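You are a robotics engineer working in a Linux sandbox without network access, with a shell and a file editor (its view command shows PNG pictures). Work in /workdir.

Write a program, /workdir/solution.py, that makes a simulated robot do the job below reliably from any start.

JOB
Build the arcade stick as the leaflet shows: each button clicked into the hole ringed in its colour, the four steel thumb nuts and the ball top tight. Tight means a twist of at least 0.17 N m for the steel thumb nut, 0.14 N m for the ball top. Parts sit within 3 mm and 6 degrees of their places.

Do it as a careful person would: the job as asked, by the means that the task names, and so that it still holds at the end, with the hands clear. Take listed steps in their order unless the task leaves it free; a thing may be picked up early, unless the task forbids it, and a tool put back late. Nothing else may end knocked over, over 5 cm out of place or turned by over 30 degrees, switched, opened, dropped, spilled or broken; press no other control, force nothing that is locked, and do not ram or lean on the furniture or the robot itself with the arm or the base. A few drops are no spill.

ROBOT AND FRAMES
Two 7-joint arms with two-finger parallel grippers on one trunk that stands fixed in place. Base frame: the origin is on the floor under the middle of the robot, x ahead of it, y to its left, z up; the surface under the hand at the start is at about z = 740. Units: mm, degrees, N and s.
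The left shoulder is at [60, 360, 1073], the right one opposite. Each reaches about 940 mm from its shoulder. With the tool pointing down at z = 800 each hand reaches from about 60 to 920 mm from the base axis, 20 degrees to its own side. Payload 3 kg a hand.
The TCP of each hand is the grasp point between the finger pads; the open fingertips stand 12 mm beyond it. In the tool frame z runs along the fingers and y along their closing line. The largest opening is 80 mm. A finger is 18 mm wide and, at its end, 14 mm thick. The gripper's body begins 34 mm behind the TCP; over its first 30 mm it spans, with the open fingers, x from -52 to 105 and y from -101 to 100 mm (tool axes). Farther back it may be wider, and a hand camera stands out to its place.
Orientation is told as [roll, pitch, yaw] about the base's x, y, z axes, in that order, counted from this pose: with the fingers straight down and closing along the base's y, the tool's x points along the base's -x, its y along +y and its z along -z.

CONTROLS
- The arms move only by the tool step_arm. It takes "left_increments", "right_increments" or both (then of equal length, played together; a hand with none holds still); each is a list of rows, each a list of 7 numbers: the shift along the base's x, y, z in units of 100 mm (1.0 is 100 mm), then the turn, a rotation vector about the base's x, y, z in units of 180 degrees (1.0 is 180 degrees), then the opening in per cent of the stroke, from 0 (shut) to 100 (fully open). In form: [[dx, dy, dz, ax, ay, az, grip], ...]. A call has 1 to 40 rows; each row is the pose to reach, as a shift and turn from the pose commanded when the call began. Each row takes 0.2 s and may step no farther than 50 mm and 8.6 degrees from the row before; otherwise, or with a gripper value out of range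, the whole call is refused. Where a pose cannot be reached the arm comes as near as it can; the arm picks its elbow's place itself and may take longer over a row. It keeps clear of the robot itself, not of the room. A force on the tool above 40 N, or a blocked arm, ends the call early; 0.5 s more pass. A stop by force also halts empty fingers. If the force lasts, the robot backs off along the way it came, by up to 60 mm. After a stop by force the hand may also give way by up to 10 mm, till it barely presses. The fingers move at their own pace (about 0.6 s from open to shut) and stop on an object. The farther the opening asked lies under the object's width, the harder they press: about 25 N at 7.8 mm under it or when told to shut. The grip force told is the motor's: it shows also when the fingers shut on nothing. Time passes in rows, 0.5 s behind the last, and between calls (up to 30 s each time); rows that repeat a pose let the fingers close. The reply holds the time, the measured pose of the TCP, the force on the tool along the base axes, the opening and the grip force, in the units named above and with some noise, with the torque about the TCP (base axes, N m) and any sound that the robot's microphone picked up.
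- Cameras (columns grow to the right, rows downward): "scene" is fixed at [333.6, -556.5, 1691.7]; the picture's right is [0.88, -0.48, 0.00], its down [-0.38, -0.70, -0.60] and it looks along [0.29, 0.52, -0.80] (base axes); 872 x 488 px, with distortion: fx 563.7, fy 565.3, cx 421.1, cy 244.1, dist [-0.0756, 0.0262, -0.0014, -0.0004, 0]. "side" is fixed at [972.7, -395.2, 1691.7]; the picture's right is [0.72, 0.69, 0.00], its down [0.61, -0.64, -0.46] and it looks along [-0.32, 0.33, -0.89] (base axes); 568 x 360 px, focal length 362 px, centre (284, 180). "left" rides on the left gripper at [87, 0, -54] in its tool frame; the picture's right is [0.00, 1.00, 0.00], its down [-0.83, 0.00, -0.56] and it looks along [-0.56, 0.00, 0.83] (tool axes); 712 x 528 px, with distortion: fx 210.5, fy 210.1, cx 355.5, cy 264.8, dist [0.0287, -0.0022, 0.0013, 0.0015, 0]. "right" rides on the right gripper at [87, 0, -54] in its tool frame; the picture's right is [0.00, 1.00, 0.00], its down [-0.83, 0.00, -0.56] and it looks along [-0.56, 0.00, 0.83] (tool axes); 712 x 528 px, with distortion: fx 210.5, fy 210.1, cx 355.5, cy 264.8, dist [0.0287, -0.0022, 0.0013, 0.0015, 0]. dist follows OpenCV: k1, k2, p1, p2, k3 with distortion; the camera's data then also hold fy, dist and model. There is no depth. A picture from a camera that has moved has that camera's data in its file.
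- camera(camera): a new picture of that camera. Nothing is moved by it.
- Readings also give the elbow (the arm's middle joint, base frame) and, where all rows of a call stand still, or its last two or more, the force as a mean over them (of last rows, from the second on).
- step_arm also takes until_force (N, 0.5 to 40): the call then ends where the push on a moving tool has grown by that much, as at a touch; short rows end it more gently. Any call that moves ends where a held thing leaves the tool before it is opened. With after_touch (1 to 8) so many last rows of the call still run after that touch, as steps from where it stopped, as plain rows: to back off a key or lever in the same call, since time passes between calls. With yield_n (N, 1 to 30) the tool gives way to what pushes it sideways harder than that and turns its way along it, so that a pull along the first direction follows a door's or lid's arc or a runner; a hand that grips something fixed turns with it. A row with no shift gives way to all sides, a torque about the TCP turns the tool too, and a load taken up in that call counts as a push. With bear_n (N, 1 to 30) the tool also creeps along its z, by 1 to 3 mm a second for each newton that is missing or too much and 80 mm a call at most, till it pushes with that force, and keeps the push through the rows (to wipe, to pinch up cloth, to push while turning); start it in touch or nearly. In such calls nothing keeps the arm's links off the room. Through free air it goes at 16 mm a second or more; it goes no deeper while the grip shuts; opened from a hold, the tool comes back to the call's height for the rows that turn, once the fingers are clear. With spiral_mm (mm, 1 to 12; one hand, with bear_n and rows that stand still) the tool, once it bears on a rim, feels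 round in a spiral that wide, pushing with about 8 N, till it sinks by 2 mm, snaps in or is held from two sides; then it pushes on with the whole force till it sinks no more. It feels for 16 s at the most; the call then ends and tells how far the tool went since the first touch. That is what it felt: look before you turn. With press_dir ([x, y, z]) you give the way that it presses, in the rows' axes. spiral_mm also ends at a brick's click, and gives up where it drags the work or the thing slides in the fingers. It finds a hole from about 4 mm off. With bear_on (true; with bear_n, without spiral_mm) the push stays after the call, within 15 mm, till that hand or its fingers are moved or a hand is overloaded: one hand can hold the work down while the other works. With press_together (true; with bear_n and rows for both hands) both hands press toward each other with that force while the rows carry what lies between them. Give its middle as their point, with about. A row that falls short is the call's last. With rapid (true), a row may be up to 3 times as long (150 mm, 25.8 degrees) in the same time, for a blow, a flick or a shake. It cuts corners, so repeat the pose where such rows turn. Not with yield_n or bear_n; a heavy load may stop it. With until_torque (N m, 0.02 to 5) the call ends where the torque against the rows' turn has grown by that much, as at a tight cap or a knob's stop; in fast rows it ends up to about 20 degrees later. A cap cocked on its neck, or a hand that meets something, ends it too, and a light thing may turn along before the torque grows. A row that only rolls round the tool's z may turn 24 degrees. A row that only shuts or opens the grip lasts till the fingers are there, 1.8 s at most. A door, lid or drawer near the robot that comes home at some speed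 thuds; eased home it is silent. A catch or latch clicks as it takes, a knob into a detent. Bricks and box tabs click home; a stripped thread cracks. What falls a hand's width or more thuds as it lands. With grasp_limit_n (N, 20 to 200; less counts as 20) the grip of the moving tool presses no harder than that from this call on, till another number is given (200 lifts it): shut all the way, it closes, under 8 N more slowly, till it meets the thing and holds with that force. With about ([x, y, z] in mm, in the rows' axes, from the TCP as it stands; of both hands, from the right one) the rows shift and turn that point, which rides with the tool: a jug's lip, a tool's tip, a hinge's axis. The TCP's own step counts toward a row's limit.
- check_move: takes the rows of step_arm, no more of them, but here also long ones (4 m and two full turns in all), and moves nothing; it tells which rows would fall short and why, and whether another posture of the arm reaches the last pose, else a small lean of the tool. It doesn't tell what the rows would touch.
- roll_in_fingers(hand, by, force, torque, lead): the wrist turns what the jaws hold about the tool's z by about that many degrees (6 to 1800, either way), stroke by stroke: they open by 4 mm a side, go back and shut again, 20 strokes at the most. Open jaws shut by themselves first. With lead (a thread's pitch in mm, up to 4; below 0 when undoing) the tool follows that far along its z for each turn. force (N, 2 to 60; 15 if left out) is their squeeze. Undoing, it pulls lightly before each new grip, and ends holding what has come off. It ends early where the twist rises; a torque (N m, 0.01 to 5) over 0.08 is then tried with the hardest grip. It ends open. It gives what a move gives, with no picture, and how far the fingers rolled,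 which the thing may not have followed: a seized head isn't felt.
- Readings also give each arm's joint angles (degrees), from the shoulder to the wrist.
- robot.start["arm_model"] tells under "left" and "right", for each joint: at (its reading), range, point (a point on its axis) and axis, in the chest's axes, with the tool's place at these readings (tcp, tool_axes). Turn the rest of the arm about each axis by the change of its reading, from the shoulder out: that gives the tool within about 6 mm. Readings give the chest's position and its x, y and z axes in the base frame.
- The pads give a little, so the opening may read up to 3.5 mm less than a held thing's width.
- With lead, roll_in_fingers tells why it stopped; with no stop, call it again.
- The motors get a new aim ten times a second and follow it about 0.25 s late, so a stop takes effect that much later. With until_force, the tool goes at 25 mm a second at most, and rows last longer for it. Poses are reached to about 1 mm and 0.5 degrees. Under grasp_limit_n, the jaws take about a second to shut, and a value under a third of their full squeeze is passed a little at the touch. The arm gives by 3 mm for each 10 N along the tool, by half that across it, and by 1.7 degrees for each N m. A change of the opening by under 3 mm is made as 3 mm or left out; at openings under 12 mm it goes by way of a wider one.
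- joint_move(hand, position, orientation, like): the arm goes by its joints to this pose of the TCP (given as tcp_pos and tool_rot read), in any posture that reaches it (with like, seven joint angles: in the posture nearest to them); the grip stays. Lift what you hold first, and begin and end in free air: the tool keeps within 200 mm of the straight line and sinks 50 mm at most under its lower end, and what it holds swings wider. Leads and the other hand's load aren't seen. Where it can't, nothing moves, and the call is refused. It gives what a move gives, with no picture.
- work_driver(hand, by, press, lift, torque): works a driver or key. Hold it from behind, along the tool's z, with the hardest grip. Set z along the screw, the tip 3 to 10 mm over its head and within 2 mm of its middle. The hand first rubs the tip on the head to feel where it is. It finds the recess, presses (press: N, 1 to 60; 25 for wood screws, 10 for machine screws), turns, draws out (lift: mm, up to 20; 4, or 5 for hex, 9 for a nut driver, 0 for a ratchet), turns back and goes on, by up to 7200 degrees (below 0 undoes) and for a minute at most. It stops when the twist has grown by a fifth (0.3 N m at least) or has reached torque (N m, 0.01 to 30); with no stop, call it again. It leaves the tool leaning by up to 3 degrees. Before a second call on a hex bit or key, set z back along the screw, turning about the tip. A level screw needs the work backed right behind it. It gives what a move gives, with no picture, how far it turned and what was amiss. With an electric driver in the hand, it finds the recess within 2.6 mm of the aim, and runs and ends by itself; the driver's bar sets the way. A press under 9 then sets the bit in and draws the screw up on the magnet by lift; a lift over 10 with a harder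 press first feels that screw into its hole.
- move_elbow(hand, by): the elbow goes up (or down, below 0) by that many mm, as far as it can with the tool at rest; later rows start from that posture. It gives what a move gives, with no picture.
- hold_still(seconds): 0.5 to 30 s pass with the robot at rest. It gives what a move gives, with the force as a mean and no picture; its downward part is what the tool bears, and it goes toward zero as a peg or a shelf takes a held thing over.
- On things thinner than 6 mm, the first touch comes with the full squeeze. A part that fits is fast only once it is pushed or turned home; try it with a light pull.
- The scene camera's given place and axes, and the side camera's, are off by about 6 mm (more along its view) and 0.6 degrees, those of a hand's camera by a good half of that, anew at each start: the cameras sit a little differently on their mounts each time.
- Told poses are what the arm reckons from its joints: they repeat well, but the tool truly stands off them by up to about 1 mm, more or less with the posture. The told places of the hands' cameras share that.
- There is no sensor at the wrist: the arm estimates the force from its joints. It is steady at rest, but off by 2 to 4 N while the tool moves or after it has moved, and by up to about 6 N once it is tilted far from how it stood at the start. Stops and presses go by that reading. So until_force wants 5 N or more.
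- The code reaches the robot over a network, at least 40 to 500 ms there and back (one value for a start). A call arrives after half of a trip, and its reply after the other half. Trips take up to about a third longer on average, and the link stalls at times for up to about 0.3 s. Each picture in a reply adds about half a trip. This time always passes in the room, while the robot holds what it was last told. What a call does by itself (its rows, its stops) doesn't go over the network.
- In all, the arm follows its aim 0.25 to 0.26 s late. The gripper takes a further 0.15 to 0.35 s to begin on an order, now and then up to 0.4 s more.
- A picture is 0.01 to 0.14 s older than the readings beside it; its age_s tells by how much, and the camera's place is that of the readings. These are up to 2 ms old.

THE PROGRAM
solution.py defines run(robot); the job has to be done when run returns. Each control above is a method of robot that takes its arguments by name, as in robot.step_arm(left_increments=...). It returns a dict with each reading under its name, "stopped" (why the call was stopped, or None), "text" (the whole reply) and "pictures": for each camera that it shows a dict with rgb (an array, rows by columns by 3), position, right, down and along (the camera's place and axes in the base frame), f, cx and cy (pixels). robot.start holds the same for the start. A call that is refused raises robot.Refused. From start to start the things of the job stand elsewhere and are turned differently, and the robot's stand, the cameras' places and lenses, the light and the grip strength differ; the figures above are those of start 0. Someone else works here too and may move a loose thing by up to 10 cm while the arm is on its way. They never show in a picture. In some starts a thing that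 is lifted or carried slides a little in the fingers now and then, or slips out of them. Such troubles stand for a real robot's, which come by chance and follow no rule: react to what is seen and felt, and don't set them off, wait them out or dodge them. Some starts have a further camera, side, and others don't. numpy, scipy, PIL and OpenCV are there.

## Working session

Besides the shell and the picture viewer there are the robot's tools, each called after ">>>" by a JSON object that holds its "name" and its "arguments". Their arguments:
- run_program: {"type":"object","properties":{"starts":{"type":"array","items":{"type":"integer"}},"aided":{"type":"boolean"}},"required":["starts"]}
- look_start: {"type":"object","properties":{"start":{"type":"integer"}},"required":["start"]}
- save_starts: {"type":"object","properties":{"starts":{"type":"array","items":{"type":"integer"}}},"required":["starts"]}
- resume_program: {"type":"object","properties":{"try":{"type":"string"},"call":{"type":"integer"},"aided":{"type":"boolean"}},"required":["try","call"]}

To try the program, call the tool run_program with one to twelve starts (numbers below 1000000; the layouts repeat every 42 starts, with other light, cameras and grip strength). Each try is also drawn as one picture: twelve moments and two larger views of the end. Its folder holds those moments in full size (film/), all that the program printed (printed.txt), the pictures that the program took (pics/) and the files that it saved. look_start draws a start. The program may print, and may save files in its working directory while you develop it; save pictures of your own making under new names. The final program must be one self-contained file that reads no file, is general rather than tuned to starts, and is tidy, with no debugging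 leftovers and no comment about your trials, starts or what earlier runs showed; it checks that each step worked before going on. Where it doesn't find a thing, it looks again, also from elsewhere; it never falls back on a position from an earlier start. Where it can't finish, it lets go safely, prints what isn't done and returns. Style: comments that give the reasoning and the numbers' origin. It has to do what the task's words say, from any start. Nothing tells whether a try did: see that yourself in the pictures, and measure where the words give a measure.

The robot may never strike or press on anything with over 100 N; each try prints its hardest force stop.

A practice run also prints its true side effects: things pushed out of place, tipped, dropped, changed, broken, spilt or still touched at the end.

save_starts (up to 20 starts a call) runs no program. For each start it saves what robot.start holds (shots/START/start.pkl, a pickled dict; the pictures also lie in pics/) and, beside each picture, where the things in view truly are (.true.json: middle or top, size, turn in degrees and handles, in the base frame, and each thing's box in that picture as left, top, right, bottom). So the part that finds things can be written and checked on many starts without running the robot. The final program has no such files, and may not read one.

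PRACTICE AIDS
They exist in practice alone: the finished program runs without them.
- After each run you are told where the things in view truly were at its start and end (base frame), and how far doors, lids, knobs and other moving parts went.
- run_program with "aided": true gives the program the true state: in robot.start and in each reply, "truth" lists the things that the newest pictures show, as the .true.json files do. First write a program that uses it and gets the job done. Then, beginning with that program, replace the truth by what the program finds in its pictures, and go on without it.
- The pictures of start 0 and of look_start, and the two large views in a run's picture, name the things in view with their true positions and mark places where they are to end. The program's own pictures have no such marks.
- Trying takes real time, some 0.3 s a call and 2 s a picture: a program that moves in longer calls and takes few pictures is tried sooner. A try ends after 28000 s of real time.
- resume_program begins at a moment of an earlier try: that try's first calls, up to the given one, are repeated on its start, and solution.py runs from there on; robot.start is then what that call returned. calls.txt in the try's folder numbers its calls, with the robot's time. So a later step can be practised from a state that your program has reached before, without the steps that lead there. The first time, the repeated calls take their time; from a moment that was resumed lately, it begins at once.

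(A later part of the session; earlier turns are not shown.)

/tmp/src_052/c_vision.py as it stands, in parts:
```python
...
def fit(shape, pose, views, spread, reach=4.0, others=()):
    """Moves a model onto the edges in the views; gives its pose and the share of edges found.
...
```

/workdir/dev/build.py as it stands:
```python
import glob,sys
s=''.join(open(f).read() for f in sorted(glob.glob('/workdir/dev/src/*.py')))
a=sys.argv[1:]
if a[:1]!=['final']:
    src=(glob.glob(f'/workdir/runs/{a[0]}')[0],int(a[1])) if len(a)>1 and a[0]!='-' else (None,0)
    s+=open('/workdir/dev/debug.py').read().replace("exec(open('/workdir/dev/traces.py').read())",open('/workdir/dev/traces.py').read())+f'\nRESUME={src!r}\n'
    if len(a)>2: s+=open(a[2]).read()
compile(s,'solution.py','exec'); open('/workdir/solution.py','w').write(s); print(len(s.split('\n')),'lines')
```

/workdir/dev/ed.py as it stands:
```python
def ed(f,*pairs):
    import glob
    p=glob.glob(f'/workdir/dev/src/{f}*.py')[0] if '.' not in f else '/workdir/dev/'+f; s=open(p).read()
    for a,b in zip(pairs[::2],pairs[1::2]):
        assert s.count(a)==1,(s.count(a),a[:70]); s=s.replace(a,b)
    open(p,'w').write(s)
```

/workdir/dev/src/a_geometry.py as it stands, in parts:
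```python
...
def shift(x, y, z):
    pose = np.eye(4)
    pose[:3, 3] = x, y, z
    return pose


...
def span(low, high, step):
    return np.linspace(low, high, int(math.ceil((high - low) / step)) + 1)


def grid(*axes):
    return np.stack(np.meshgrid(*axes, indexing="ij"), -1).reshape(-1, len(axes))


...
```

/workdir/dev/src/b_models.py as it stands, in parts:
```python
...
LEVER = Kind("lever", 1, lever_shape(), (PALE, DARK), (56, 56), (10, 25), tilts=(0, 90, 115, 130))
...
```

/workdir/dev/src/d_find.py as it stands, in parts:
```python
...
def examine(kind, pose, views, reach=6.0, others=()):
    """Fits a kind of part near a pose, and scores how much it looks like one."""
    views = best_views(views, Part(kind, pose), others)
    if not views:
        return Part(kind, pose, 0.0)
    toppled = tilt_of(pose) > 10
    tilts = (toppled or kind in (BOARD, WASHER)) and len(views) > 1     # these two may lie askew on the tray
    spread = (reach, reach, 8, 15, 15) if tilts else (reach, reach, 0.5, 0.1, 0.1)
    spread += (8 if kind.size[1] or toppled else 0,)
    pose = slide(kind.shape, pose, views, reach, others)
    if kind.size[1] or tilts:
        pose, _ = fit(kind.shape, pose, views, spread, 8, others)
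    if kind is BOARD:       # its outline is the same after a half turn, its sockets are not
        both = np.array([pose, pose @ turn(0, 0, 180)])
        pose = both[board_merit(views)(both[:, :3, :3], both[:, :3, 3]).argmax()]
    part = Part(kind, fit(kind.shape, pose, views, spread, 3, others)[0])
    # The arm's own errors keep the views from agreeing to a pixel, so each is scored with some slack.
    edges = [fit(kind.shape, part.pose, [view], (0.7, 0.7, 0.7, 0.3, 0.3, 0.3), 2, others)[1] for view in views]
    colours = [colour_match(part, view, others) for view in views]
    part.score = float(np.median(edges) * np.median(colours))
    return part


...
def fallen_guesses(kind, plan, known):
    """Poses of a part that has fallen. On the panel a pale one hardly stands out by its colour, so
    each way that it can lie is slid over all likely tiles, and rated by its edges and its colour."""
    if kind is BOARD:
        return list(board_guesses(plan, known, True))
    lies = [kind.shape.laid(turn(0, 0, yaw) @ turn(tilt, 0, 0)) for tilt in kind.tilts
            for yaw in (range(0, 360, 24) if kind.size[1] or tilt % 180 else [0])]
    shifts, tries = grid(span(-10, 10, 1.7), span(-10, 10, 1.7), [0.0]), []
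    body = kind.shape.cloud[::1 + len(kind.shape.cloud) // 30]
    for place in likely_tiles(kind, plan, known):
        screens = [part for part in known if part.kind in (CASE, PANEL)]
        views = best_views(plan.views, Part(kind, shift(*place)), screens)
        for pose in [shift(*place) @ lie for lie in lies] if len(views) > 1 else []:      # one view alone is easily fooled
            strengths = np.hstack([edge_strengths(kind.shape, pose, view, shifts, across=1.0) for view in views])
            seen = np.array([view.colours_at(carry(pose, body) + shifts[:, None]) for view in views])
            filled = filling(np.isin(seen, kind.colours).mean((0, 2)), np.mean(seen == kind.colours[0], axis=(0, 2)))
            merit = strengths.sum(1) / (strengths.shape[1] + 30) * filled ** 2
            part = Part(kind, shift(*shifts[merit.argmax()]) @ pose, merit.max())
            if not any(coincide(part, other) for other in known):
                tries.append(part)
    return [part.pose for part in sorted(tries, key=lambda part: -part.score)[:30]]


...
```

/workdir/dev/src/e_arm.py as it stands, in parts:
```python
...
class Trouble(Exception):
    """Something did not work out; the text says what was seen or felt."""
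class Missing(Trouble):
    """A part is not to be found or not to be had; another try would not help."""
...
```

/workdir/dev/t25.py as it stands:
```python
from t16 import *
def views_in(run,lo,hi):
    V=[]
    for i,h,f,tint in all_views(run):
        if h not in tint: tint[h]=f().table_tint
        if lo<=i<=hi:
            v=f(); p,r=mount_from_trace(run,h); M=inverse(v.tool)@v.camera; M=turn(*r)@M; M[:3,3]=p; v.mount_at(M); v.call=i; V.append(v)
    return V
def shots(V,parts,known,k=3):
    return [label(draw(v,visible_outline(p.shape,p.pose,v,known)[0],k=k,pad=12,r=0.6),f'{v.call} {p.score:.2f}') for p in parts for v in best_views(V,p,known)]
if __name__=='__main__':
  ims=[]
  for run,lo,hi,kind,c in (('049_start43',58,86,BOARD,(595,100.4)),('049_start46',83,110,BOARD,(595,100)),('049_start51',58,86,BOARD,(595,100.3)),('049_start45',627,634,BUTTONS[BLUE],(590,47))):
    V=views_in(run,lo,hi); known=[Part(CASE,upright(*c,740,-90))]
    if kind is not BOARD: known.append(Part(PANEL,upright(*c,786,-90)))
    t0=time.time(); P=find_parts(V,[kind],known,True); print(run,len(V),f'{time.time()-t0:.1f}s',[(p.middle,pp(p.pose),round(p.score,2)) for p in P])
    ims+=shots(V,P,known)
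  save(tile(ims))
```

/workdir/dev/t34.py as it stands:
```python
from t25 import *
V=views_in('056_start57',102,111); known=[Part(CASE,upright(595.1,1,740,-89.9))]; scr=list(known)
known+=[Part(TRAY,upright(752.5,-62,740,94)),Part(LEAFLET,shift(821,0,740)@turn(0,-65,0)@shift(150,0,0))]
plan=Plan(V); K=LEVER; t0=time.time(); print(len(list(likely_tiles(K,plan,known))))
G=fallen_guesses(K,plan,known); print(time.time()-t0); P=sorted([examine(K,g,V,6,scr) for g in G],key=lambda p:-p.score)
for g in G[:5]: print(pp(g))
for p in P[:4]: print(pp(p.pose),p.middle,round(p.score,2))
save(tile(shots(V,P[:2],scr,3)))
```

View /workdir/pics/m.png

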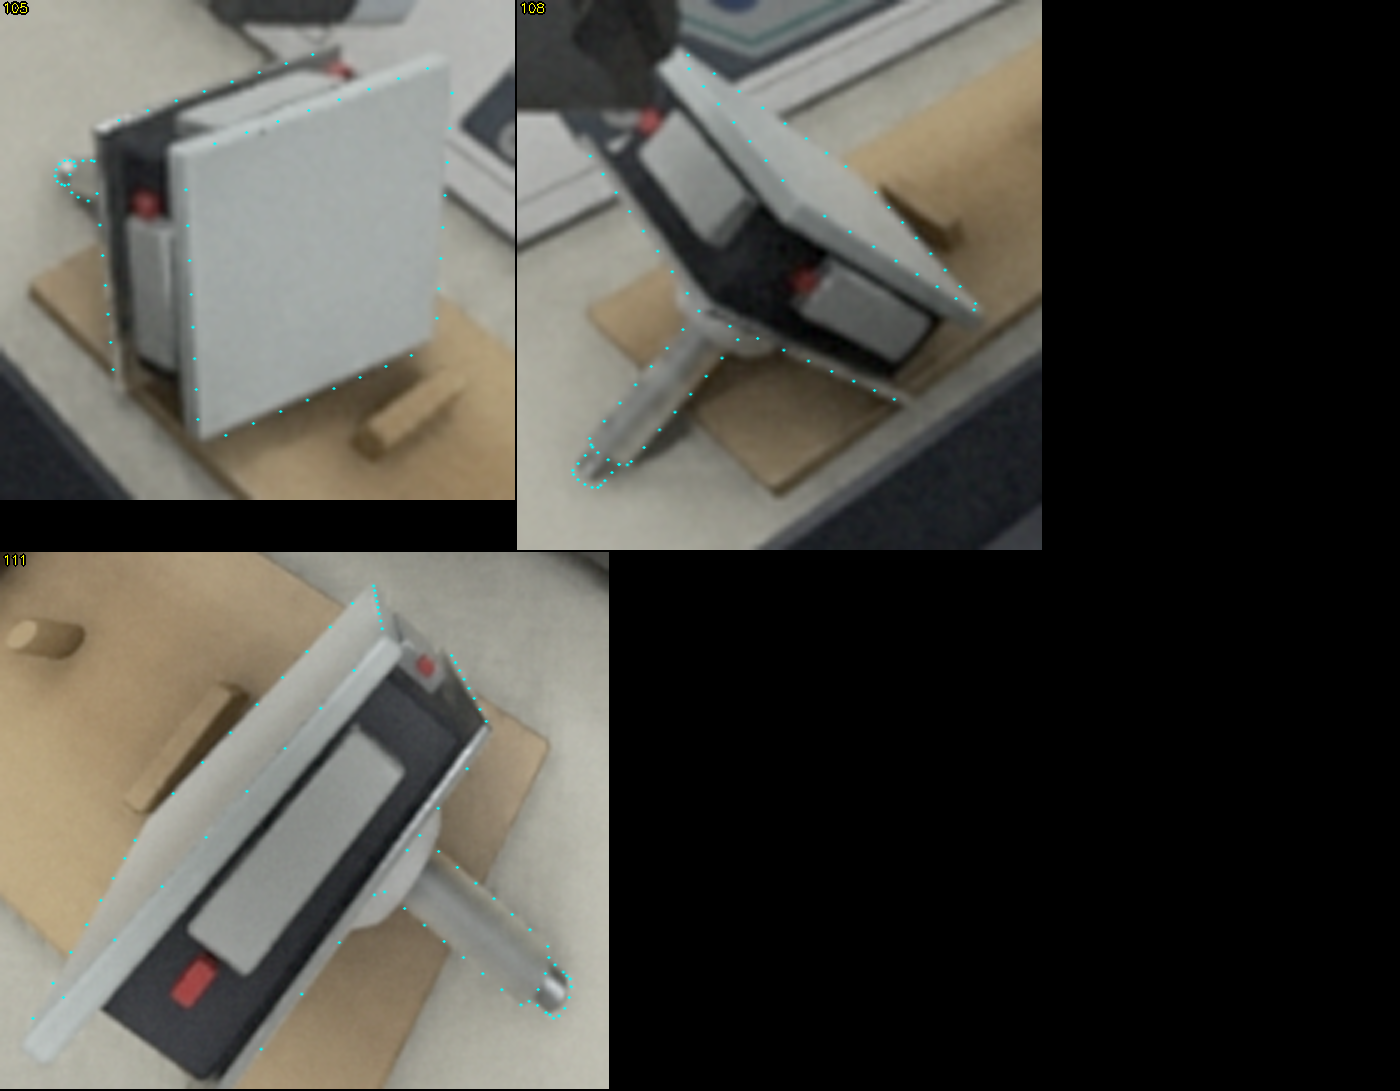

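```bash
cd /workdir/dev; cat > /tmp/e1.py <<'E'
from ed import ed
ed('d','''    shifts, tries = grid(span(-10, 10, 1.7), span(-10, 10, 1.7), [0.0]), []
''','''    shifts, tries = grid(span(-10, 10, 1.7), span(-10, 10, 1.7), [0.0]), [[] for _ in lies]
''','''        for pose in [shift(*place) @ lie for lie in lies] if len(views) > 1 else []:      # one view alone is easily fooled
''','''        for lie, found in zip(lies, tries) if len(views) > 1 else []:       # one view alone is easily fooled
            pose = shift(*place) @ lie
''','''                tries.append(part)
    return [part.pose for part in sorted(tries, key=lambda part: -part.score)[:30]]
''','''                found.append(part)
    return [part.pose for found in tries for part in sorted(found, key=lambda part: -part.score)[:1 + 40 // len(lies)]]
''','''        pose, _ = fit(kind.shape, pose, views, spread, 8, others)
''','''        pose, _ = fit(kind.shape, pose, views, spread, 14 if toppled and kind is LEVER else 8, others)
''')
E
PYTHONPATH=. python3 /tmp/e1.py; time python3 t34.py
```

```text
75
14.631909608840942
(743.3,3.3,746.0) yaw 0.0 tilt 0.0
(750.0,-6.7,746.0) yaw 24.0 tilt 0.0
(748.3,0.0,746.0) yaw 48.0 tilt 0.0
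(746.7,6.7,746.0) yaw 72.0 tilt 0.0
(743.3,3.3,746.0) yaw 96.0 tilt 0.0
(737.0,-16.4,780.7) yaw 172.1 tilt 118.8 [739.14   0.76 771.25] 0.44
(723.7,-8.7,785.0) yaw 65.4 tilt 117.3 [740.72 -12.71 775.95] 0.23
(727.1,-18.0,780.2) yaw 132.2 tilt 94.4 [738.51  -2.1  778.67] 0.22
(750.7,12.6,770.9) yaw -46.9 tilt 82.3 [735.32   0.62 773.5 ] 0.2
real	0m21.374s
user	0m21.449s
sys	0m0.112s
```

```bash
cd /workdir/dev; cat > /tmp/e1.py <<'E'
from ed import ed
ed('b','for z in (0, 25.5)]','for z in (0, 3, 25.5)]')
E
PYTHONPATH=. python3 /tmp/e1.py; time python3 t34.py | tail -4; cat t33.py t31.py; cat t16.py | head -30
```

```text
(737.6,-13.9,783.2) yaw 174.0 tilt 121.9 [739.64   2.73 772.82] 0.44
(729.3,-18.8,779.3) yaw 133.3 tilt 96.0 [741.29  -3.26 777.25] 0.28
(745.4,-5.3,746.1) yaw -46.5 tilt 0.0 [745.37  -5.3  765.8 ] 0.2
(737.0,-17.8,779.0) yaw 168.2 tilt 107.3 [739.51   0.79 773.17] 0.2
from t31 import *
for run in RUNS:
    V=sv(run); t0=time.time(); P=find_parts(V,KINDS); T=truth(int(run.split('start')[1]))
    miss=[k.name for k in KINDS if k.count>sum(p.kind is k for p in P)]
    bad=[(p.kind.name,p.middle.round()) for p in P if p.kind not in (TRAY,CASE) and min(np.linalg.norm(p.middle[:2]-t['centre'][:2]) for t in T)>8]
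    print(run,f'{time.time()-t0:.0f}s',miss,bad,min((round(p.score,2),p.kind.name) for p in P))
from t25 import *
RUNS=[f'049_start{s}' for s in (43,44,45,46,47,50,51)]+[f'053_start{s}' for s in (53,56,57,58)]
def survey_end(run): return int([l for l in open(f'/workdir/runs/{run}/trace.txt') if 'take_stock' in l][0].split()[0])
def sv(run):
    e=survey_end(run); V=views_in(run,0,e); return V[-19 if len(V)>20 else -18:]
def whites(run): return [t['centre'] for t in truth(int(run.split('start')[1])) if t['name'].startswith('white arcade')]
if __name__=='__main__':
  ims=[]; K=BUTTONS[PALE]
  for run in RUNS:
    V=sv(run); plan=Plan(V); G=list(guesses(K,plan,[]))
    for c in whites(run):
        p=examine(K,upright(*c[:2],740),V,3); W=best_views(V,p)
        e=[fit(K.shape,p.pose,[v],(0.7,0.7,0.7,0.3,0.3,0.3),2)[1] for v in W]; cm=[colour_match(p,v,[]) for v in W]
        print(run,c[:2],'guess',round(min([gap(g,p.pose) for g in G],default=99)),round(p.score,2),np.array(e),np.array(cm))
        if p.score<0.5 or min([gap(g,p.pose) for g in G],default=99)>5:
            for v in W[:2]:
                pts=visible_outline(K.shape,p.pose,v)[0]; ims.append(label(draw(v,pts,k=3,pad=8,r=0.5,g=1),run[-2:]))
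                w=copy.copy(v); w.rgb=PAL[v.colours]; ims.append(draw(w,pts,k=3,pad=8,r=0.5,g=1))
  ims and save(tile(ims))
from t4 import *
import re
def mount_from_trace(run,h):
    t=[l for l in open(glob.glob('/workdir/runs/'+run)[0]+'/trace.txt') if ' survey case' in l][0]
    v=[np.array(x.split(),float) for x in re.findall(r'\[([^\]]*)\]',t)]
    return v[0:2] if h=='right' else v[2:4]
def view_at(run,call):
    for i,h,f,tint in all_views(run):
        if i==call:
            tint[h]=np.zeros(2); v=f(); p,r=mount_from_trace(run,h); M=inverse(v.tool)@v.camera; M=turn(*r)@M; M[:3,3]=p; v.mount_at(M); return v
if __name__=='__main__':
  for run,c in (('039_start6',123),('039_start6',126),('039_start5',117),('039_start5',120),('039_start8',101),('039_start8',104),('039_start2',148)):
    v=view_at(run,c).from_tool(); P0=shift(-3.95,3.51,3.61)@turn(0,0,58)@DOWN
    R=[]
    for ry in range(-8,9,2):
        for z in (0,3,6):
            p,s=fit(PANEL.shape,shift(0,0,z)@turn(0,ry,0)@P0,[v],(2,1,2,1,2,2),8)
            R.append((s,ry,z,p))
    R.sort(key=lambda r:-r[0]); s,ry,z,p=R[0]; print(run,c,round(s,2),p[:3,3],rotvec_of(p@inverse(P0)),sum(r[0]>s-0.05 for r in R),[ (r[1],r[2]) for r in R if r[0]>s-0.05])
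real	0m23.884s
user	0m23.962s
sys	0m0.116s
```

```bash
cd /workdir/dev; cat > /tmp/e1.py <<'E'
from ed import ed
ed('g','''            raise Missing(f"there is no way to grasp the {kind.name}")
''','''            self.loose = [part for part in self.loose if part not in parts]     # it may have been seen wrongly
            raise Trouble(f"there is no way to grasp the {kind.name}")
''')
ed('e','''"""A part is not to be found or not to be had; another try would not help."""''','''"""A part is nowhere to be found; another try would not help."""''')
E
PYTHONPATH=. python3 /tmp/e1.py; python3 build.py - 0 x31.py
```

```text
2063 lines
```

>>> {"name": "run_program", "arguments": {"starts": [2001,2002,2003,2004,2016,2025,2034,2013], "aided": true}}

```text
start 2001: the program ran to its end; ended at 353 s after 167 calls; force stops 0; side effects: none; picture: runs/057_start2001/film.png
truly, at the start (base frame, mm): lever unit middle [751.0, 107.0, 780.0], turned 136.0 degrees; encoder board middle [757.0, -194.0, 746.0], turned -68.0 degrees; shaft sleeve middle [756.0, -383.0, 757.0], turned 79.0 degrees; dust washer middle [734.0, -121.0, 757.0], turned -88.0 degrees; control panel middle [566.0, 305.0, 768.0], turned 14.0 degrees; steel thumb nut middle [581.0, -409.0, 746.0], turned -3.0 degrees; steel thumb nut middle [661.0, -241.0, 746.0], turned 62.0 degrees; steel thumb nut middle [883.0, -325.0, 746.0], turned -17.0 degrees; steel thumb nut middle [752.0, -304.0, 746.0], turned -125.0 degrees; red arcade button middle [518.0, -409.0, 755.0], turned 127.0 degrees; yellow arcade button middle [446.0, 31.0, 755.0], turned -168.0 degrees; blue arcade button middle [637.0, -416.0, 755.0], turned 49.0 degrees; white arcade button middle [411.0, -117.0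, 755.0], turned 19.0 degrees; blue arcade button middle [442.0, -50.0, 755.0], turned 12.0 degrees; white arcade button middle [678.0, -303.0, 755.0], turned -154.0 degrees; red arcade button middle [628.0, -177.0, 755.0], turned -141.0 degrees
truly, at the end (base frame, mm): lever unit middle [590.0, 76.0, 786.0], turned 90.0 degrees; encoder board middle [590.0, -44.0, 760.0], turned -90.0 degrees; shaft sleeve middle [756.0, -383.0, 757.0], turned 79.0 degrees; dust washer middle [734.0, -121.0, 757.0], turned -88.0 degrees; control panel middle [566.0, 305.0, 768.0], turned 14.0 degrees; steel thumb nut middle [581.0, -409.0, 746.0], turned -3.0 degrees; steel thumb nut middle [661.0, -241.0, 746.0], turned 62.0 degrees; steel thumb nut middle [883.0, -325.0, 746.0], turned -17.0 degrees; steel thumb nut middle [752.0, -304.0, 746.0], turned -125.0 degrees; red arcade button middle [518.0, -409.0, 755.0], turned 127.0 degrees; yellow arcade button middle [446.0, 31.0, 755.0], turned -168.0 degrees; blue arcade button middle [637.0, -416.0, 755.0], turned 49.0 degrees; white arcade button middle [411.0, -117.0, 755.0], turned 19.0 degrees; blue arcade button middle [442.0, -50.0, 755.0], turned 12.0 degrees; white arcade button middle [678.0, -303.0, 755.0], turned -154.0 degrees; red arcade button middle [628.0, -177.0, 755.0], turned -141.0 degrees
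Stopped: end of test.
calls 168 real 412 cpu 97

start 2002: the program ran to its end; ended at 1212 s after 529 calls; force stops 0; side effects: none; picture: runs/057_start2002/film.png
truly, at the start (base frame, mm): lever unit middle [757.0, 216.0, 780.0], turned -96.0 degrees; encoder board middle [742.0, 134.0, 761.0], turned -2.0 degrees; shaft sleeve middle [882.0, -191.0, 757.0], turned 64.0 degrees; dust washer middle [754.0, 2.0, 757.0], turned -82.0 degrees; control panel middle [624.0, 411.0, 768.0], turned -4.0 degrees; steel thumb nut middle [656.0, -73.0, 746.0], turned 153.0 degrees; steel thumb nut middle [877.0, -240.0, 746.0], turned 19.0 degrees; steel thumb nut middle [594.0, -194.0, 746.0], turned -74.0 degrees; steel thumb nut middle [610.0, -89.0, 746.0], turned 14.0 degrees; red arcade button middle [475.0, -223.0, 755.0], turned 67.0 degrees; yellow arcade button middle [390.0, -43.0, 755.0], turned 20.0 degrees; blue arcade button middle [722.0, -253.0, 755.0], turned -77.0 degrees; white arcade button middle [655.0, -297.0, 755.0], turned 159.0 degrees; blue arcade button middle [409.0, 78.0, 755.0], turned 54.0 degrees; white arcade button middle [730.0, -107.0, 755.0], turned -57.0 degrees; red arcade button middle [660.0, -221.0, 755.0], turned 156.0 degrees
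truly, at the end (base frame, mm): lever unit middle [365.0, 237.0, 768.0], turned -90.0 degrees; encoder board middle [590.0, 55.0, 760.0], turned -90.0 degrees; shaft sleeve middle [882.0, -191.0, 757.0], turned 64.0 degrees; dust washer middle [754.0, 2.0, 757.0], turned -82.0 degrees; control panel middle [624.0, 411.0, 768.0], turned -4.0 degrees; steel thumb nut middle [656.0, -73.0, 746.0], turned 153.0 degrees; steel thumb nut middle [877.0, -240.0, 746.0], turned 19.0 degrees; steel thumb nut middle [594.0, -194.0, 746.0], turned -74.0 degrees; steel thumb nut middle [610.0, -89.0, 746.0], turned 14.0 degrees; red arcade button middle [475.0, -223.0, 755.0], turned 67.0 degrees; yellow arcade button middle [390.0, -43.0, 755.0], turned 20.0 degrees; blue arcade button middle [722.0, -253.0, 755.0], turned -77.0 degrees; white arcade button middle [655.0, -297.0, 755.0], turned 159.0 degrees; blue arcade button middle [409.0, 78.0, 755.0], turned 54.0 degrees; white arcade button middle [730.0, -107.0, 755.0], turned -57.0 degrees; red arcade button middle [660.0, -221.0, 755.0], turned 156.0 degrees
FAILED lever no loose lever is to be seen
Stopped: end of test.
calls 530 real 1787 cpu 957

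start 2003: the program ran to its end; ended at 1133 s after 491 calls; force stops 0; side effects: none; picture: runs/057_start2003/film.png
truly, at the start (base frame, mm): lever unit middle [798.0, 161.0, 780.0], turned -68.0 degrees; encoder board middle [795.0, -115.0, 757.0], turned -159.0 degrees; shaft sleeve middle [785.0, -250.0, 757.0], turned 65.0 degrees; dust washer middle [799.0, -66.0, 757.0], turned -91.0 degrees; control panel middle [631.0, 311.0, 768.0], turned 0.0 degrees; steel thumb nut middle [773.0, -135.0, 746.0], turned -91.0 degrees; steel thumb nut middle [785.0, -209.0, 746.0], turned -133.0 degrees; steel thumb nut middle [803.0, -375.0, 746.0], turned 125.0 degrees; steel thumb nut middle [691.0, -121.0, 746.0], turned 179.0 degrees; red arcade button middle [563.0, -188.0, 755.0], turned 125.0 degrees; yellow arcade button middle [459.0, -27.0, 755.0], turned 115.0 degrees; blue arcade button middle [503.0, -123.0, 755.0], turned -3.0 degrees; white arcade button middle [440.0, 53.0, 755.0], turned 126.0 degrees; blue arcade button middle [592.0, -265.0, 755.0], turned 70.0 degrees; white arcade button middle [671.0, -237.0, 755.0], turned 14.0 degrees; red arcade button middle [672.0, -315.0, 755.0], turned -102.0 degrees
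truly, at the end (base frame, mm): lever unit middle [641.0, 126.0, 786.0], turned -90.0 degrees; encoder board middle [449.0, -199.0, 746.0], turned 18.0 degrees; shaft sleeve middle [785.0, -250.0, 757.0], turned 65.0 degrees; dust washer middle [799.0, -66.0, 757.0], turned -91.0 degrees; control panel middle [631.0, 311.0, 768.0], turned 0.0 degrees; steel thumb nut middle [773.0, -135.0, 746.0], turned -91.0 degrees; steel thumb nut middle [785.0, -209.0, 746.0], turned -133.0 degrees; steel thumb nut middle [803.0, -375.0, 746.0], turned 125.0 degrees; steel thumb nut middle [691.0, -121.0, 746.0], turned 179.0 degrees; red arcade button middle [563.0, -188.0, 755.0], turned 125.0 degrees; yellow arcade button middle [459.0, -27.0, 755.0], turned 115.0 degrees; blue arcade button middle [501.0, -121.0, 755.0], turned -1.0 degrees; white arcade button middle [440.0, 53.0, 755.0], turned 126.0 degrees; blue arcade button middle [592.0, -265.0, 755.0], turned 70.0 degrees; white arcade button middle [671.0, -237.0, 755.0], turned 14.0 degrees; red arcade button middle [672.0, -315.0, 755.0], turned -102.0 degrees
board: the fingers read 0.0 mm on the board
board: the fingers read 0.0 mm on the board
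board: the board can't be got into a good grip
board: the fingers read 0.0 mm on the board
board: the fingers read 0.0 mm on the board
FAILED board the board could not be set in
Stopped: end of test.
calls 492 real 984 cpu 215

start 2004: the program ran to its end; ended at 592 s after 235 calls; force stops 0; side effects: none; picture: runs/057_start2004/film.png
truly, at the start (base frame, mm): lever unit middle [759.0, 112.0, 780.0], turned -66.0 degrees; encoder board middle [762.0, -25.0, 759.0], turned 64.0 degrees; shaft sleeve middle [764.0, -306.0, 757.0], turned 149.0 degrees; dust washer middle [745.0, -111.0, 757.0], turned -90.0 degrees; control panel middle [565.0, 317.0, 768.0], turned -14.0 degrees; steel thumb nut middle [561.0, -349.0, 746.0], turned -158.0 degrees; steel thumb nut middle [689.0, -411.0, 746.0], turned 66.0 degrees; steel thumb nut middle [688.0, -288.0, 746.0], turned 108.0 degrees; steel thumb nut middle [739.0, -355.0, 746.0], turned -158.0 degrees; red arcade button middle [819.0, -325.0, 755.0], turned -178.0 degrees; yellow arcade button middle [596.0, -182.0, 755.0], turned 22.0 degrees; blue arcade button middle [521.0, -239.0, 755.0], turned -132.0 degrees; white arcade button middle [487.0, -346.0, 755.0], turned -89.0 degrees; blue arcade button middle [779.0, -253.0, 755.0], turned -122.0 degrees; white arcade button middle [431.0, -69.0, 755.0], turned 92.0 degrees; red arcade button middle [657.0, -213.0, 755.0], turned 55.0 degrees
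truly, at the end (base frame, mm): lever unit middle [624.0, 71.0, 792.0], turned -88.0 degrees; encoder board middle [590.0, -44.0, 760.0], turned -89.0 degrees; shaft sleeve middle [764.0, -306.0, 757.0], turned 149.0 degrees; dust washer middle [745.0, -111.0, 757.0], turned -90.0 degrees; control panel middle [565.0, 317.0, 768.0], turned -14.0 degrees; steel thumb nut middle [561.0, -349.0, 746.0], turned -158.0 degrees; steel thumb nut middle [689.0, -411.0, 746.0], turned 66.0 degrees; steel thumb nut middle [688.0, -288.0, 746.0], turned 108.0 degrees; steel thumb nut middle [739.0, -355.0, 746.0], turned -158.0 degrees; red arcade button middle [819.0, -325.0, 755.0], turned -178.0 degrees; yellow arcade button middle [596.0, -182.0, 755.0], turned 22.0 degrees; blue arcade button middle [521.0, -239.0, 755.0], turned -132.0 degrees; white arcade button middle [487.0, -346.0, 755.0], turned -89.0 degrees; blue arcade button middle [779.0, -253.0, 755.0], turned -122.0 degrees; white arcade button middle [431.0, -69.0, 755.0], turned 92.0 degrees; red arcade button middle [657.0, -213.0, 755.0], turned 55.0 degrees
lever: the lever has slipped out of the fingers
FAILED lever no loose lever is to be seen
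Stopped: end of test.
calls 236 real 965 cpu 380

start 2016: the program ran to its end; ended at 327 s after 158 calls; force stops 0; side effects: none; picture: runs/057_start2016/film.png
truly, at the start (base frame, mm): lever unit middle [780.0, 168.0, 780.0], turned -93.0 degrees; encoder board middle [819.0, 66.0, 759.0], turned 74.0 degrees; shaft sleeve middle [745.0, -236.0, 757.0], turned 2.0 degrees; dust washer middle [798.0, -54.0, 757.0], turned -91.0 degrees; control panel middle [640.0, 321.0, 768.0], turned -5.0 degrees; steel thumb nut middle [597.0, -183.0, 746.0], turned 176.0 degrees; steel thumb nut middle [502.0, -60.0, 746.0], turned 147.0 degrees; steel thumb nut middle [431.0, -184.0, 746.0], turned 165.0 degrees; steel thumb nut middle [450.0, -83.0, 746.0], turned -133.0 degrees; red arcade button middle [701.0, -300.0, 755.0], turned 42.0 degrees; yellow arcade button middle [667.0, -227.0, 755.0], turned -96.0 degrees; blue arcade button middle [831.0, -246.0, 755.0], turned 111.0 degrees; white arcade button middle [825.0, -371.0, 755.0], turned 86.0 degrees; blue arcade button middle [521.0, -289.0, 755.0], turned 172.0 degrees; white arcade button middle [731.0, -187.0, 755.0], turned 168.0 degrees; red arcade button middle [657.0, -134.0, 755.0], turned -95.0 degrees
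truly, at the end (base frame, mm): lever unit middle [641.0, 127.0, 786.0], turned -90.0 degrees; encoder board middle [639.0, 5.0, 760.0], turned -90.0 degrees; shaft sleeve middle [745.0, -236.0, 757.0], turned 2.0 degrees; dust washer middle [798.0, -54.0, 757.0], turned -91.0 degrees; control panel middle [640.0, 321.0, 768.0], turned -5.0 degrees; steel thumb nut middle [597.0, -183.0, 746.0], turned 176.0 degrees; steel thumb nut middle [502.0, -60.0, 746.0], turned 147.0 degrees; steel thumb nut middle [431.0, -184.0, 746.0], turned 165.0 degrees; steel thumb nut middle [450.0, -83.0, 746.0], turned -133.0 degrees; red arcade button middle [701.0, -300.0, 755.0], turned 42.0 degrees; yellow arcade button middle [667.0, -227.0, 755.0], turned -96.0 degrees; blue arcade button middle [831.0, -246.0, 755.0], turned 111.0 degrees; white arcade button middle [825.0, -371.0, 755.0], turned 86.0 degrees; blue arcade button middle [521.0, -289.0, 755.0], turned 172.0 degrees; white arcade button middle [731.0, -187.0, 755.0], turned 168.0 degrees; red arcade button middle [657.0, -134.0, 755.0], turned -95.0 degrees
Stopped: end of test.
calls 159 real 410 cpu 91

start 2025: the program ran to its end; ended at 423 s after 175 calls; force stops 0; side effects: none; picture: runs/057_start2025/film.png
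truly, at the start (base frame, mm): lever unit middle [737.0, 208.0, 780.0], turned 86.0 degrees; encoder board middle [755.0, 96.0, 759.0], turned 52.0 degrees; shaft sleeve middle [641.0, 268.0, 757.0], turned 178.0 degrees; dust washer middle [737.0, -28.0, 757.0], turned -90.0 degrees; control panel middle [638.0, 390.0, 768.0], turned -6.0 degrees; steel thumb nut middle [412.0, -242.0, 746.0], turned -142.0 degrees; steel thumb nut middle [584.0, -328.0, 746.0], turned 172.0 degrees; steel thumb nut middle [712.0, -89.0, 746.0], turned -103.0 degrees; steel thumb nut middle [753.0, -167.0, 746.0], turned 3.0 degrees; red arcade button middle [650.0, -65.0, 755.0], turned 99.0 degrees; yellow arcade button middle [436.0, -72.0, 755.0], turned -89.0 degrees; blue arcade button middle [522.0, -264.0, 755.0], turned 101.0 degrees; white arcade button middle [702.0, -204.0, 755.0], turned -49.0 degrees; blue arcade button middle [611.0, -150.0, 755.0], turned -124.0 degrees; white arcade button middle [694.0, -274.0, 755.0], turned -94.0 degrees; red arcade button middle [791.0, -317.0, 755.0], turned -143.0 degrees
truly, at the end (base frame, mm): lever unit middle [590.0, 177.0, 786.0], turned 90.0 degrees; encoder board middle [589.0, 55.0, 760.0], turned -90.0 degrees; shaft sleeve middle [641.0, 268.0, 757.0], turned 178.0 degrees; dust washer middle [737.0, -28.0, 757.0], turned -90.0 degrees; control panel middle [638.0, 390.0, 768.0], turned -6.0 degrees; steel thumb nut middle [412.0, -242.0, 746.0], turned -142.0 degrees; steel thumb nut middle [584.0, -328.0, 746.0], turned 172.0 degrees; steel thumb nut middle [712.0, -89.0, 746.0], turned -103.0 degrees; steel thumb nut middle [753.0, -167.0, 746.0], turned 3.0 degrees; red arcade button middle [650.0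, -65.0, 755.0], turned 99.0 degrees; yellow arcade button middle [436.0, -72.0, 755.0], turned -89.0 degrees; blue arcade button middle [522.0, -264.0, 755.0], turned 101.0 degrees; white arcade button middle [702.0, -204.0, 755.0], turned -49.0 degrees; blue arcade button middle [611.0, -150.0, 755.0], turned -124.0 degrees; white arcade button middle [694.0, -274.0, 755.0], turned -94.0 degrees; red arcade button middle [791.0, -317.0, 755.0], turned -143.0 degrees
board: there is no way to grasp the board
board: there is no way to grasp the board
board: there is no way to grasp the board
Stopped: end of test.
calls 176 real 629 cpu 178

start 2034: the program ran to its end; ended at 547 s after 402 calls; force stops 0; side effects: none; picture: runs/057_start2034/film.png
truly, at the start (base frame, mm): lever unit middle [794.0, 236.0, 780.0], turned -92.0 degrees; encoder board middle [801.0, -45.0, 750.0], turned 145.0 degrees; shaft sleeve middle [707.0, 268.0, 757.0], turned -84.0 degrees; dust washer middle [811.0, -1.0, 760.0], turned -84.0 degrees; control panel middle [673.0, 382.0, 768.0], turned 3.0 degrees; steel thumb nut middle [661.0, -102.0, 746.0], turned 178.0 degrees; steel thumb nut middle [700.0, -82.0, 746.0], turned -85.0 degrees; steel thumb nut middle [474.0, -178.0, 746.0], turned 73.0 degrees; steel thumb nut middle [822.0, -282.0, 746.0], turned 49.0 degrees; red arcade button middle [822.0, -149.0, 755.0], turned 23.0 degrees; yellow arcade button middle [578.0, -100.0, 755.0], turned -177.0 degrees; blue arcade button middle [592.0, -227.0, 755.0], turned 166.0 degrees; white arcade button middle [474.0, 60.0, 755.0], turned -10.0 degrees; blue arcade button middle [439.0, -59.0, 755.0], turned -40.0 degrees; white arcade button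 middle [884.0, -205.0, 755.0], turned 38.0 degrees; red arcade button middle [649.0, -295.0, 755.0], turned -45.0 degrees
truly, at the end (base frame, mm): lever unit middle [641.0, 176.0, 786.0], turned 89.0 degrees; encoder board middle [640.0, 55.0, 760.0], turned -90.0 degrees; shaft sleeve middle [707.0, 268.0, 757.0], turned -84.0 degrees; dust washer middle [684.0, 6.0, 747.0], turned -74.0 degrees; control panel middle [673.0, 382.0, 768.0], turned 3.0 degrees; steel thumb nut middle [661.0, -102.0, 746.0], turned 178.0 degrees; steel thumb nut middle [700.0, -82.0, 746.0], turned -85.0 degrees; steel thumb nut middle [474.0, -178.0, 746.0], turned 73.0 degrees; steel thumb nut middle [822.0, -282.0, 746.0], turned 49.0 degrees; red arcade button middle [822.0, -149.0, 755.0], turned 23.0 degrees; yellow arcade button middle [578.0, -100.0, 755.0], turned -177.0 degrees; blue arcade button middle [592.0, -227.0, 755.0], turned 166.0 degrees; white arcade button middle [474.0, 60.0, 755.0], turned -10.0 degrees; blue arcade button middle [439.0, -59.0, 755.0], turned -40.0 degrees; white arcade button middle [884.0, -205.0, 755.0], turned 38.0 degrees; red arcade button middle [649.0, -295.0, 755.0], turned -45.0 degrees
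Stopped: end of test.
calls 403 real 756 cpu 141

start 2013: the program ran to its end; ended at 612 s after 453 calls; force stops 0; side effects: none; picture: runs/057_start2013/film.png
truly, at the start (base frame, mm): lever unit middle [840.0, 78.0, 780.0], turned 28.0 degrees; encoder board middle [850.0, -30.0, 761.0], turned 151.0 degrees; shaft sleeve middle [836.0, -471.0, 757.0], turned -11.0 degrees; dust washer middle [845.0, -161.0, 757.0], turned -90.0 degrees; control panel middle [728.0, 257.0, 768.0], turned 12.0 degrees; steel thumb nut middle [710.0, -215.0, 746.0], turned 140.0 degrees; steel thumb nut middle [675.0, -376.0, 746.0], turned -116.0 degrees; steel thumb nut middle [738.0, -383.0, 746.0], turned 179.0 degrees; steel thumb nut middle [569.0, -347.0, 746.0], turned 49.0 degrees; red arcade button middle [701.0, -283.0, 755.0], turned -83.0 degrees; yellow arcade button middle [525.0, -125.0, 755.0], turned 79.0 degrees; blue arcade button middle [763.0, -261.0, 755.0], turned 84.0 degrees; white arcade button middle [842.0, -278.0, 755.0], turned 35.0 degrees; blue arcade button middle [618.0, -269.0, 755.0], turned -57.0 degrees; white arcade button middle [449.0, -134.0, 755.0], turned -115.0 degrees; red arcade button middle [773.0, -335.0, 755.0], turned -109.0 degrees
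truly, at the end (base frame, mm): lever unit middle [691.0, 26.0, 786.0], turned 0.0 degrees; encoder board middle [690.0, -95.0, 760.0], turned -90.0 degrees; shaft sleeve middle [836.0, -471.0, 757.0], turned -11.0 degrees; dust washer middle [845.0, -161.0, 757.0], turned -90.0 degrees; control panel middle [728.0, 257.0, 768.0], turned 12.0 degrees; steel thumb nut middle [710.0, -215.0, 746.0], turned 140.0 degrees; steel thumb nut middle [675.0, -376.0, 746.0], turned -116.0 degrees; steel thumb nut middle [738.0, -383.0, 746.0], turned 179.0 degrees; steel thumb nut middle [569.0, -347.0, 746.0], turned 49.0 degrees; red arcade button middle [701.0, -283.0, 755.0], turned -83.0 degrees; yellow arcade button middle [525.0, -125.0, 755.0], turned 79.0 degrees; blue arcade button middle [763.0, -261.0, 755.0], turned 84.0 degrees; white arcade button middle [842.0, -278.0, 755.0], turned 35.0 degrees; blue arcade button middle [618.0, -269.0, 755.0], turned -57.0 degrees; white arcade button middle [449.0, -134.0, 755.0], turned -115.0 degrees; red arcade button middle [773.0, -335.0, 755.0], turned -109.0 degrees
board: the lever has slipped out of the fingers
Stopped: end of test.
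calls 454 real 962 cpu 231
```

```bash
cd /workdir/dev; for s in 2002 2003 2004 2025; do echo "== $s"; grep -E "INJECT|BELIEF|FAILED|Trouble|best_grasp|put_down|clasp" ../runs/057_start$s/trace.txt | cut -c1-230 | head -34; done
```

```text
== 2002
45 65s best_grasp board mounting=True left cost 3.7 w43.2 at (740.7,118.9,771.9) y-91.5 t9.6 to (574.3,55.5,770.5) y-179.9 t9.9
57 104s INJECT board (547.9,74.6,813.7) y-152.4 t7.7
67 123s BELIEF board [599. 100. 758.]/t26/0.88 TRUE 742,134,786/t0 600,103,759/t26
72 142s best_grasp board mounting=True left cost 3.1 w43.2 at (593.6,97.5,775.0) y44.5 t31.1 to (576.1,55.5,769.9) y0.1 t5.1
95 174s best_grasp lever mounting=True left cost 0.8 w8.8 at (758.0,215.7,801.4) y-21.6 t0.1 to (590.8,176.0,808.4) y-104.8 t0.0
110 198s INJECT lever (579.3,133.7,846.6) y-104.5 t0.6
143 273s BELIEF lever [572. 115. 775.]/t143/0.43 TRUE 564,115,793/t18
143 273s best_grasp lever mounting=True none
144 273s best_grasp lever mounting=False left cost 21.8 w55.3 at (577.0,110.7,799.7) y-42.3 t46.2 to (377.0,221.0,782.3) y-120.2 t40.0
191 405s best_grasp lever mounting=True none
192 405s best_grasp lever mounting=False left cost 24.9 w55.3 at (573.9,106.3,782.3) y-43.0 t32.7 to (374.5,218.3,778.7) y-114.5 t40.3
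196 439s best_grasp lever mounting=True none
197 439s best_grasp lever mounting=False left cost 25.4 w56.5 at (575.3,104.4,780.7) y-43.9 t23.9 to (371.1,215.6,786.7) y-89.9 t44.0
202 456s best_grasp lever mounting=True none
206 472s best_grasp lever mounting=False right cost 24.7 w55.4 at (580.2,99.7,782.8) y137.9 t9.0 to (345.9,200.3,791.0) y162.9 t62.0
231 506s best_grasp lever mounting=True none
232 506s best_grasp lever mounting=False left cost 22.0 w55.3 at (573.0,117.4,793.8) y-41.8 t41.7 to (374.1,216.0,775.9) y-120.4 t40.0
281 642s best_grasp lever mounting=True none
333 677s best_grasp lever mounting=False right cost 25.0 w55.3 at (576.2,104.2,783.6) y136.4 t17.0 to (342.8,201.6,784.1) y165.3 t62.0
406 848s best_grasp lever mounting=True none
407 848s best_grasp lever mounting=False left cost 24.7 w55.2 at (569.9,109.7,777.7) y-42.7 t33.0 to (364.8,217.7,772.5) y-89.8 t35.0
456 983s put_down ok
526 1176s FAILED lever no loose lever is to be seen
== 2003
67 132s best_grasp board mounting=True none
69 143s best_grasp board mounting=False right cost 3.8 w32.3 at (777.7,-121.3,771.2) y20.4 t2.7 to (400.9,-211.4,757.2) y29.6 t9.5
79 164s INJECT board (514.1,-179.5,804.6) y26.4 t7.1
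79 164s put_down TROUBLE injected drop
89 182s BELIEF board [ 561. -126.  750.]/t174/0.94 TRUE 795,-115,782/t6 560,-129,746/t174
89 182s best_grasp board mounting=True none
90 182s best_grasp board mounting=False right cost 27.2 w35.3 at (565.7,-124.6,754.6) y37.7 t13.2 to (412.9,-195.1,775.3) y137.7 t60.5
116 268s put_down ok
116 268s best_grasp board mounting=True none
117 268s best_grasp board mounting=False right cost 25.6 w35.2 at (418.4,-211.1,755.6) y130.8 t14.9 to (414.3,-195.5,787.9) y102.3 t62.0
144 338s put_down ok
144 338s best_grasp board mounting=True none
145 338s best_grasp board mounting=False right cost 25.8 w35.2 at (453.0,-234.4,754.9) y131.5 t7.3 to (411.8,-199.6,793.2) y100.7 t62.0
172 409s put_down ok
172 409s best_grasp board mounting=True none
173 409s best_grasp board mounting=False right cost 25.8 w35.2 at (434.3,-245.8,755.9) y124.0 t5.4 to (415.5,-198.7,795.8) y139.8 t62.0
202 480s put_down ok
202 480s best_grasp board mounting=True none
207 502s best_grasp board mounting=False left cost 26.5 w35.7 at (427.7,-209.2,755.5) y-24.0 t15.5 to (410.6,-201.6,791.9) y152.3 t62.0
231 559s put_down ok
231 559s best_grasp board mounting=True none
232 559s best_grasp board mounting=False left cost 26.9 w35.2 at (445.5,-205.4,755.8) y0.0 t19.4 to (410.0,-197.9,791.8) y-153.8 t62.0
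258 635s put_down ok
259 635s best_grasp board mounting=True left cost 1.2 w43.2 at (457.8,-209.1,766.8) y-70.6 t5.3 to (626.2,5.8,769.4) y-179.9 t0.1
278 682s BELIEF board [ 456. -198.  753.]/t6/0.96 TRUE 452,-198,746/t174 451,-199,745/t176 451,-198,746/t174
281 689s best_grasp board mounting=True right cost 1.1 w43.2 at (457.9,-209.8,766.3) y109.3 t5.9 to (626.2,5.8,769.4) y0.1 t0.1
286 697s best_grasp board mounting=True right cost 1.2 w43.2 at (445.3,-181.6,763.3) y108.8 t6.5 to (626.2,5.8,769.4) y-179.9 t0.1
290 702s best_grasp board mounting=True right cost 1.1 w43.2 at (454.4,-208.9,766.9) y108.9 t6.5 to (626.2,5.8,769.4) y0.1 t0.1
296 710s best_grasp board mounting=True right cost 1.2 w43.2 at (445.0,-181.8,763.3) y108.7 t6.1 to (626.2,5.8,769.4) y-179.9 t0.1
315 746s BELIEF board [ 447. -196.  753.]/t9/0.96 TRUE 451,-199,746/t176 455,-197,746/t174
318 752s best_grasp board mounting=True left cost 1.2 w43.2 at (444.1,-181.5,762.9) y-71.0 t8.8 to (626.2,5.8,769.4) y0.1 t0.1
323 766s best_grasp board mounting=True right cost 1.1 w43.2 at (460.0,-207.9,766.9) y109.6 t8.8 to (626.2,5.8,769.4) y0.1 t0.1
330 782s best_grasp board mounting=True left cost 1.3 w43.2 at (449.6,-180.2,763.1) y-71.0 t6.4 to (626.2,5.8,769.4) y0.1 t0.1
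337 799s best_grasp board mounting=True right cost 1.1 w43.2 at (461.2,-209.0,766.0) y108.7 t3.5 to (626.2,5.8,769.4) y0.1 t0.1
== 2004
44 66s best_grasp board mounting=True none
47 100s best_grasp board mounting=False right cost 5.1 w64.1 at (749.6,-27.6,769.3) y-42.7 t0.7 to (376.3,47.1,759.9) y76.2 t11.2
58 120s INJECT board (467.0,23.3,817.1) y39.1 t7.5
58 120s put_down TROUBLE injected drop
69 138s BELIEF board [477.  23. 743.]/t1/0.92 TRUE 476,20,746/t0
70 138s best_grasp board mounting=True right cost 7.4 w43.2 at (487.8,24.5,757.7) y-161.9 t19.4 to (578.9,-44.9,771.8) y-0.1 t20.1
96 194s best_grasp lever mounting=True left cost 0.8 w8.8 at (759.9,112.2,801.9) y-21.5 t0.1 to (591.8,76.2,808.4) y-45.1 t0.0
107 214s INJECT lever (680.8,39.8,864.8) y-38.2 t0.3
117 231s BELIEF lever [711.  69. 761.]/t0/0.44 TRUE 759,113,806/t0 710,72,784/t8
118 231s best_grasp lever mounting=True left cost 0.8 w8.8 at (711.0,68.5,803.2) y-64.4 t0.0 to (591.8,76.2,808.4) y-75.1 t0.0
164 361s BELIEF lever  TRUE 624,71,792/t52
232 555s FAILED lever no loose lever is to be seen
== 2025
44 66s best_grasp board mounting=True none
45 66s best_grasp board mounting=False left cost 3.7 w63.1 at (741.6,96.4,767.8) y-44.6 t2.0 to (354.5,72.7,759.7) y-95.0 t7.1
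57 115s INJECT board (421.8,77.0,808.1) y-84.9 t5.3
57 115s put_down TROUBLE injected drop
67 132s BELIEF board [449.  75. 739.]/t179/0.94 TRUE 755,96,785/t20 448,73,746/t0
67 132s best_grasp board mounting=True none
67 132s best_grasp board mounting=False none
67 132s best_grasp board mounting=False none
77 177s BELIEF board [449.  75. 739.]/t179/0.94 TRUE 448,73,746/t0
77 177s best_grasp board mounting=True none
77 177s best_grasp board mounting=False none
77 177s best_grasp board mounting=False none
87 221s BELIEF board [449.  75. 739.]/t180/0.97 TRUE 448,73,746/t0
87 221s best_grasp board mounting=True none
88 221s best_grasp board mounting=False left cost 33.1 w36.4 at (415.3,62.7,751.9) y24.7 t0.5 to (364.2,67.3,811.5) y-104.9 t62.0
91 247s best_grasp board mounting=True none
91 247s best_grasp board mounting=False none
91 247s best_grasp board mounting=False none
101 273s BELIEF board [451.  72. 743.]/t0/0.93 TRUE 448,73,746/t0
102 273s best_grasp board mounting=True left cost 2.4 w6.3 at (447.2,59.3,755.2) y17.3 t0.2 to (577.8,60.3,769.1) y-89.9 t0.2
127 320s best_grasp lever mounting=True left cost 0.8 w8.8 at (736.0,208.4,801.6) y-64.1 t0.0 to (590.1,175.6,808.1) y-59.8 t0.0
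138 338s INJECT lever (735.7,207.1,825.8) y-63.6 t0.3
148 354s BELIEF lever [735. 208. 760.]/t0/0.59 TRUE 736,208,781/t0 735,209,780/t0
149 354s best_grasp lever mounting=True left cost 0.8 w8.8 at (735.4,208.2,802.3) y-64.0 t0.0 to (590.1,175.6,808.1) y-59.8 t0.0
```

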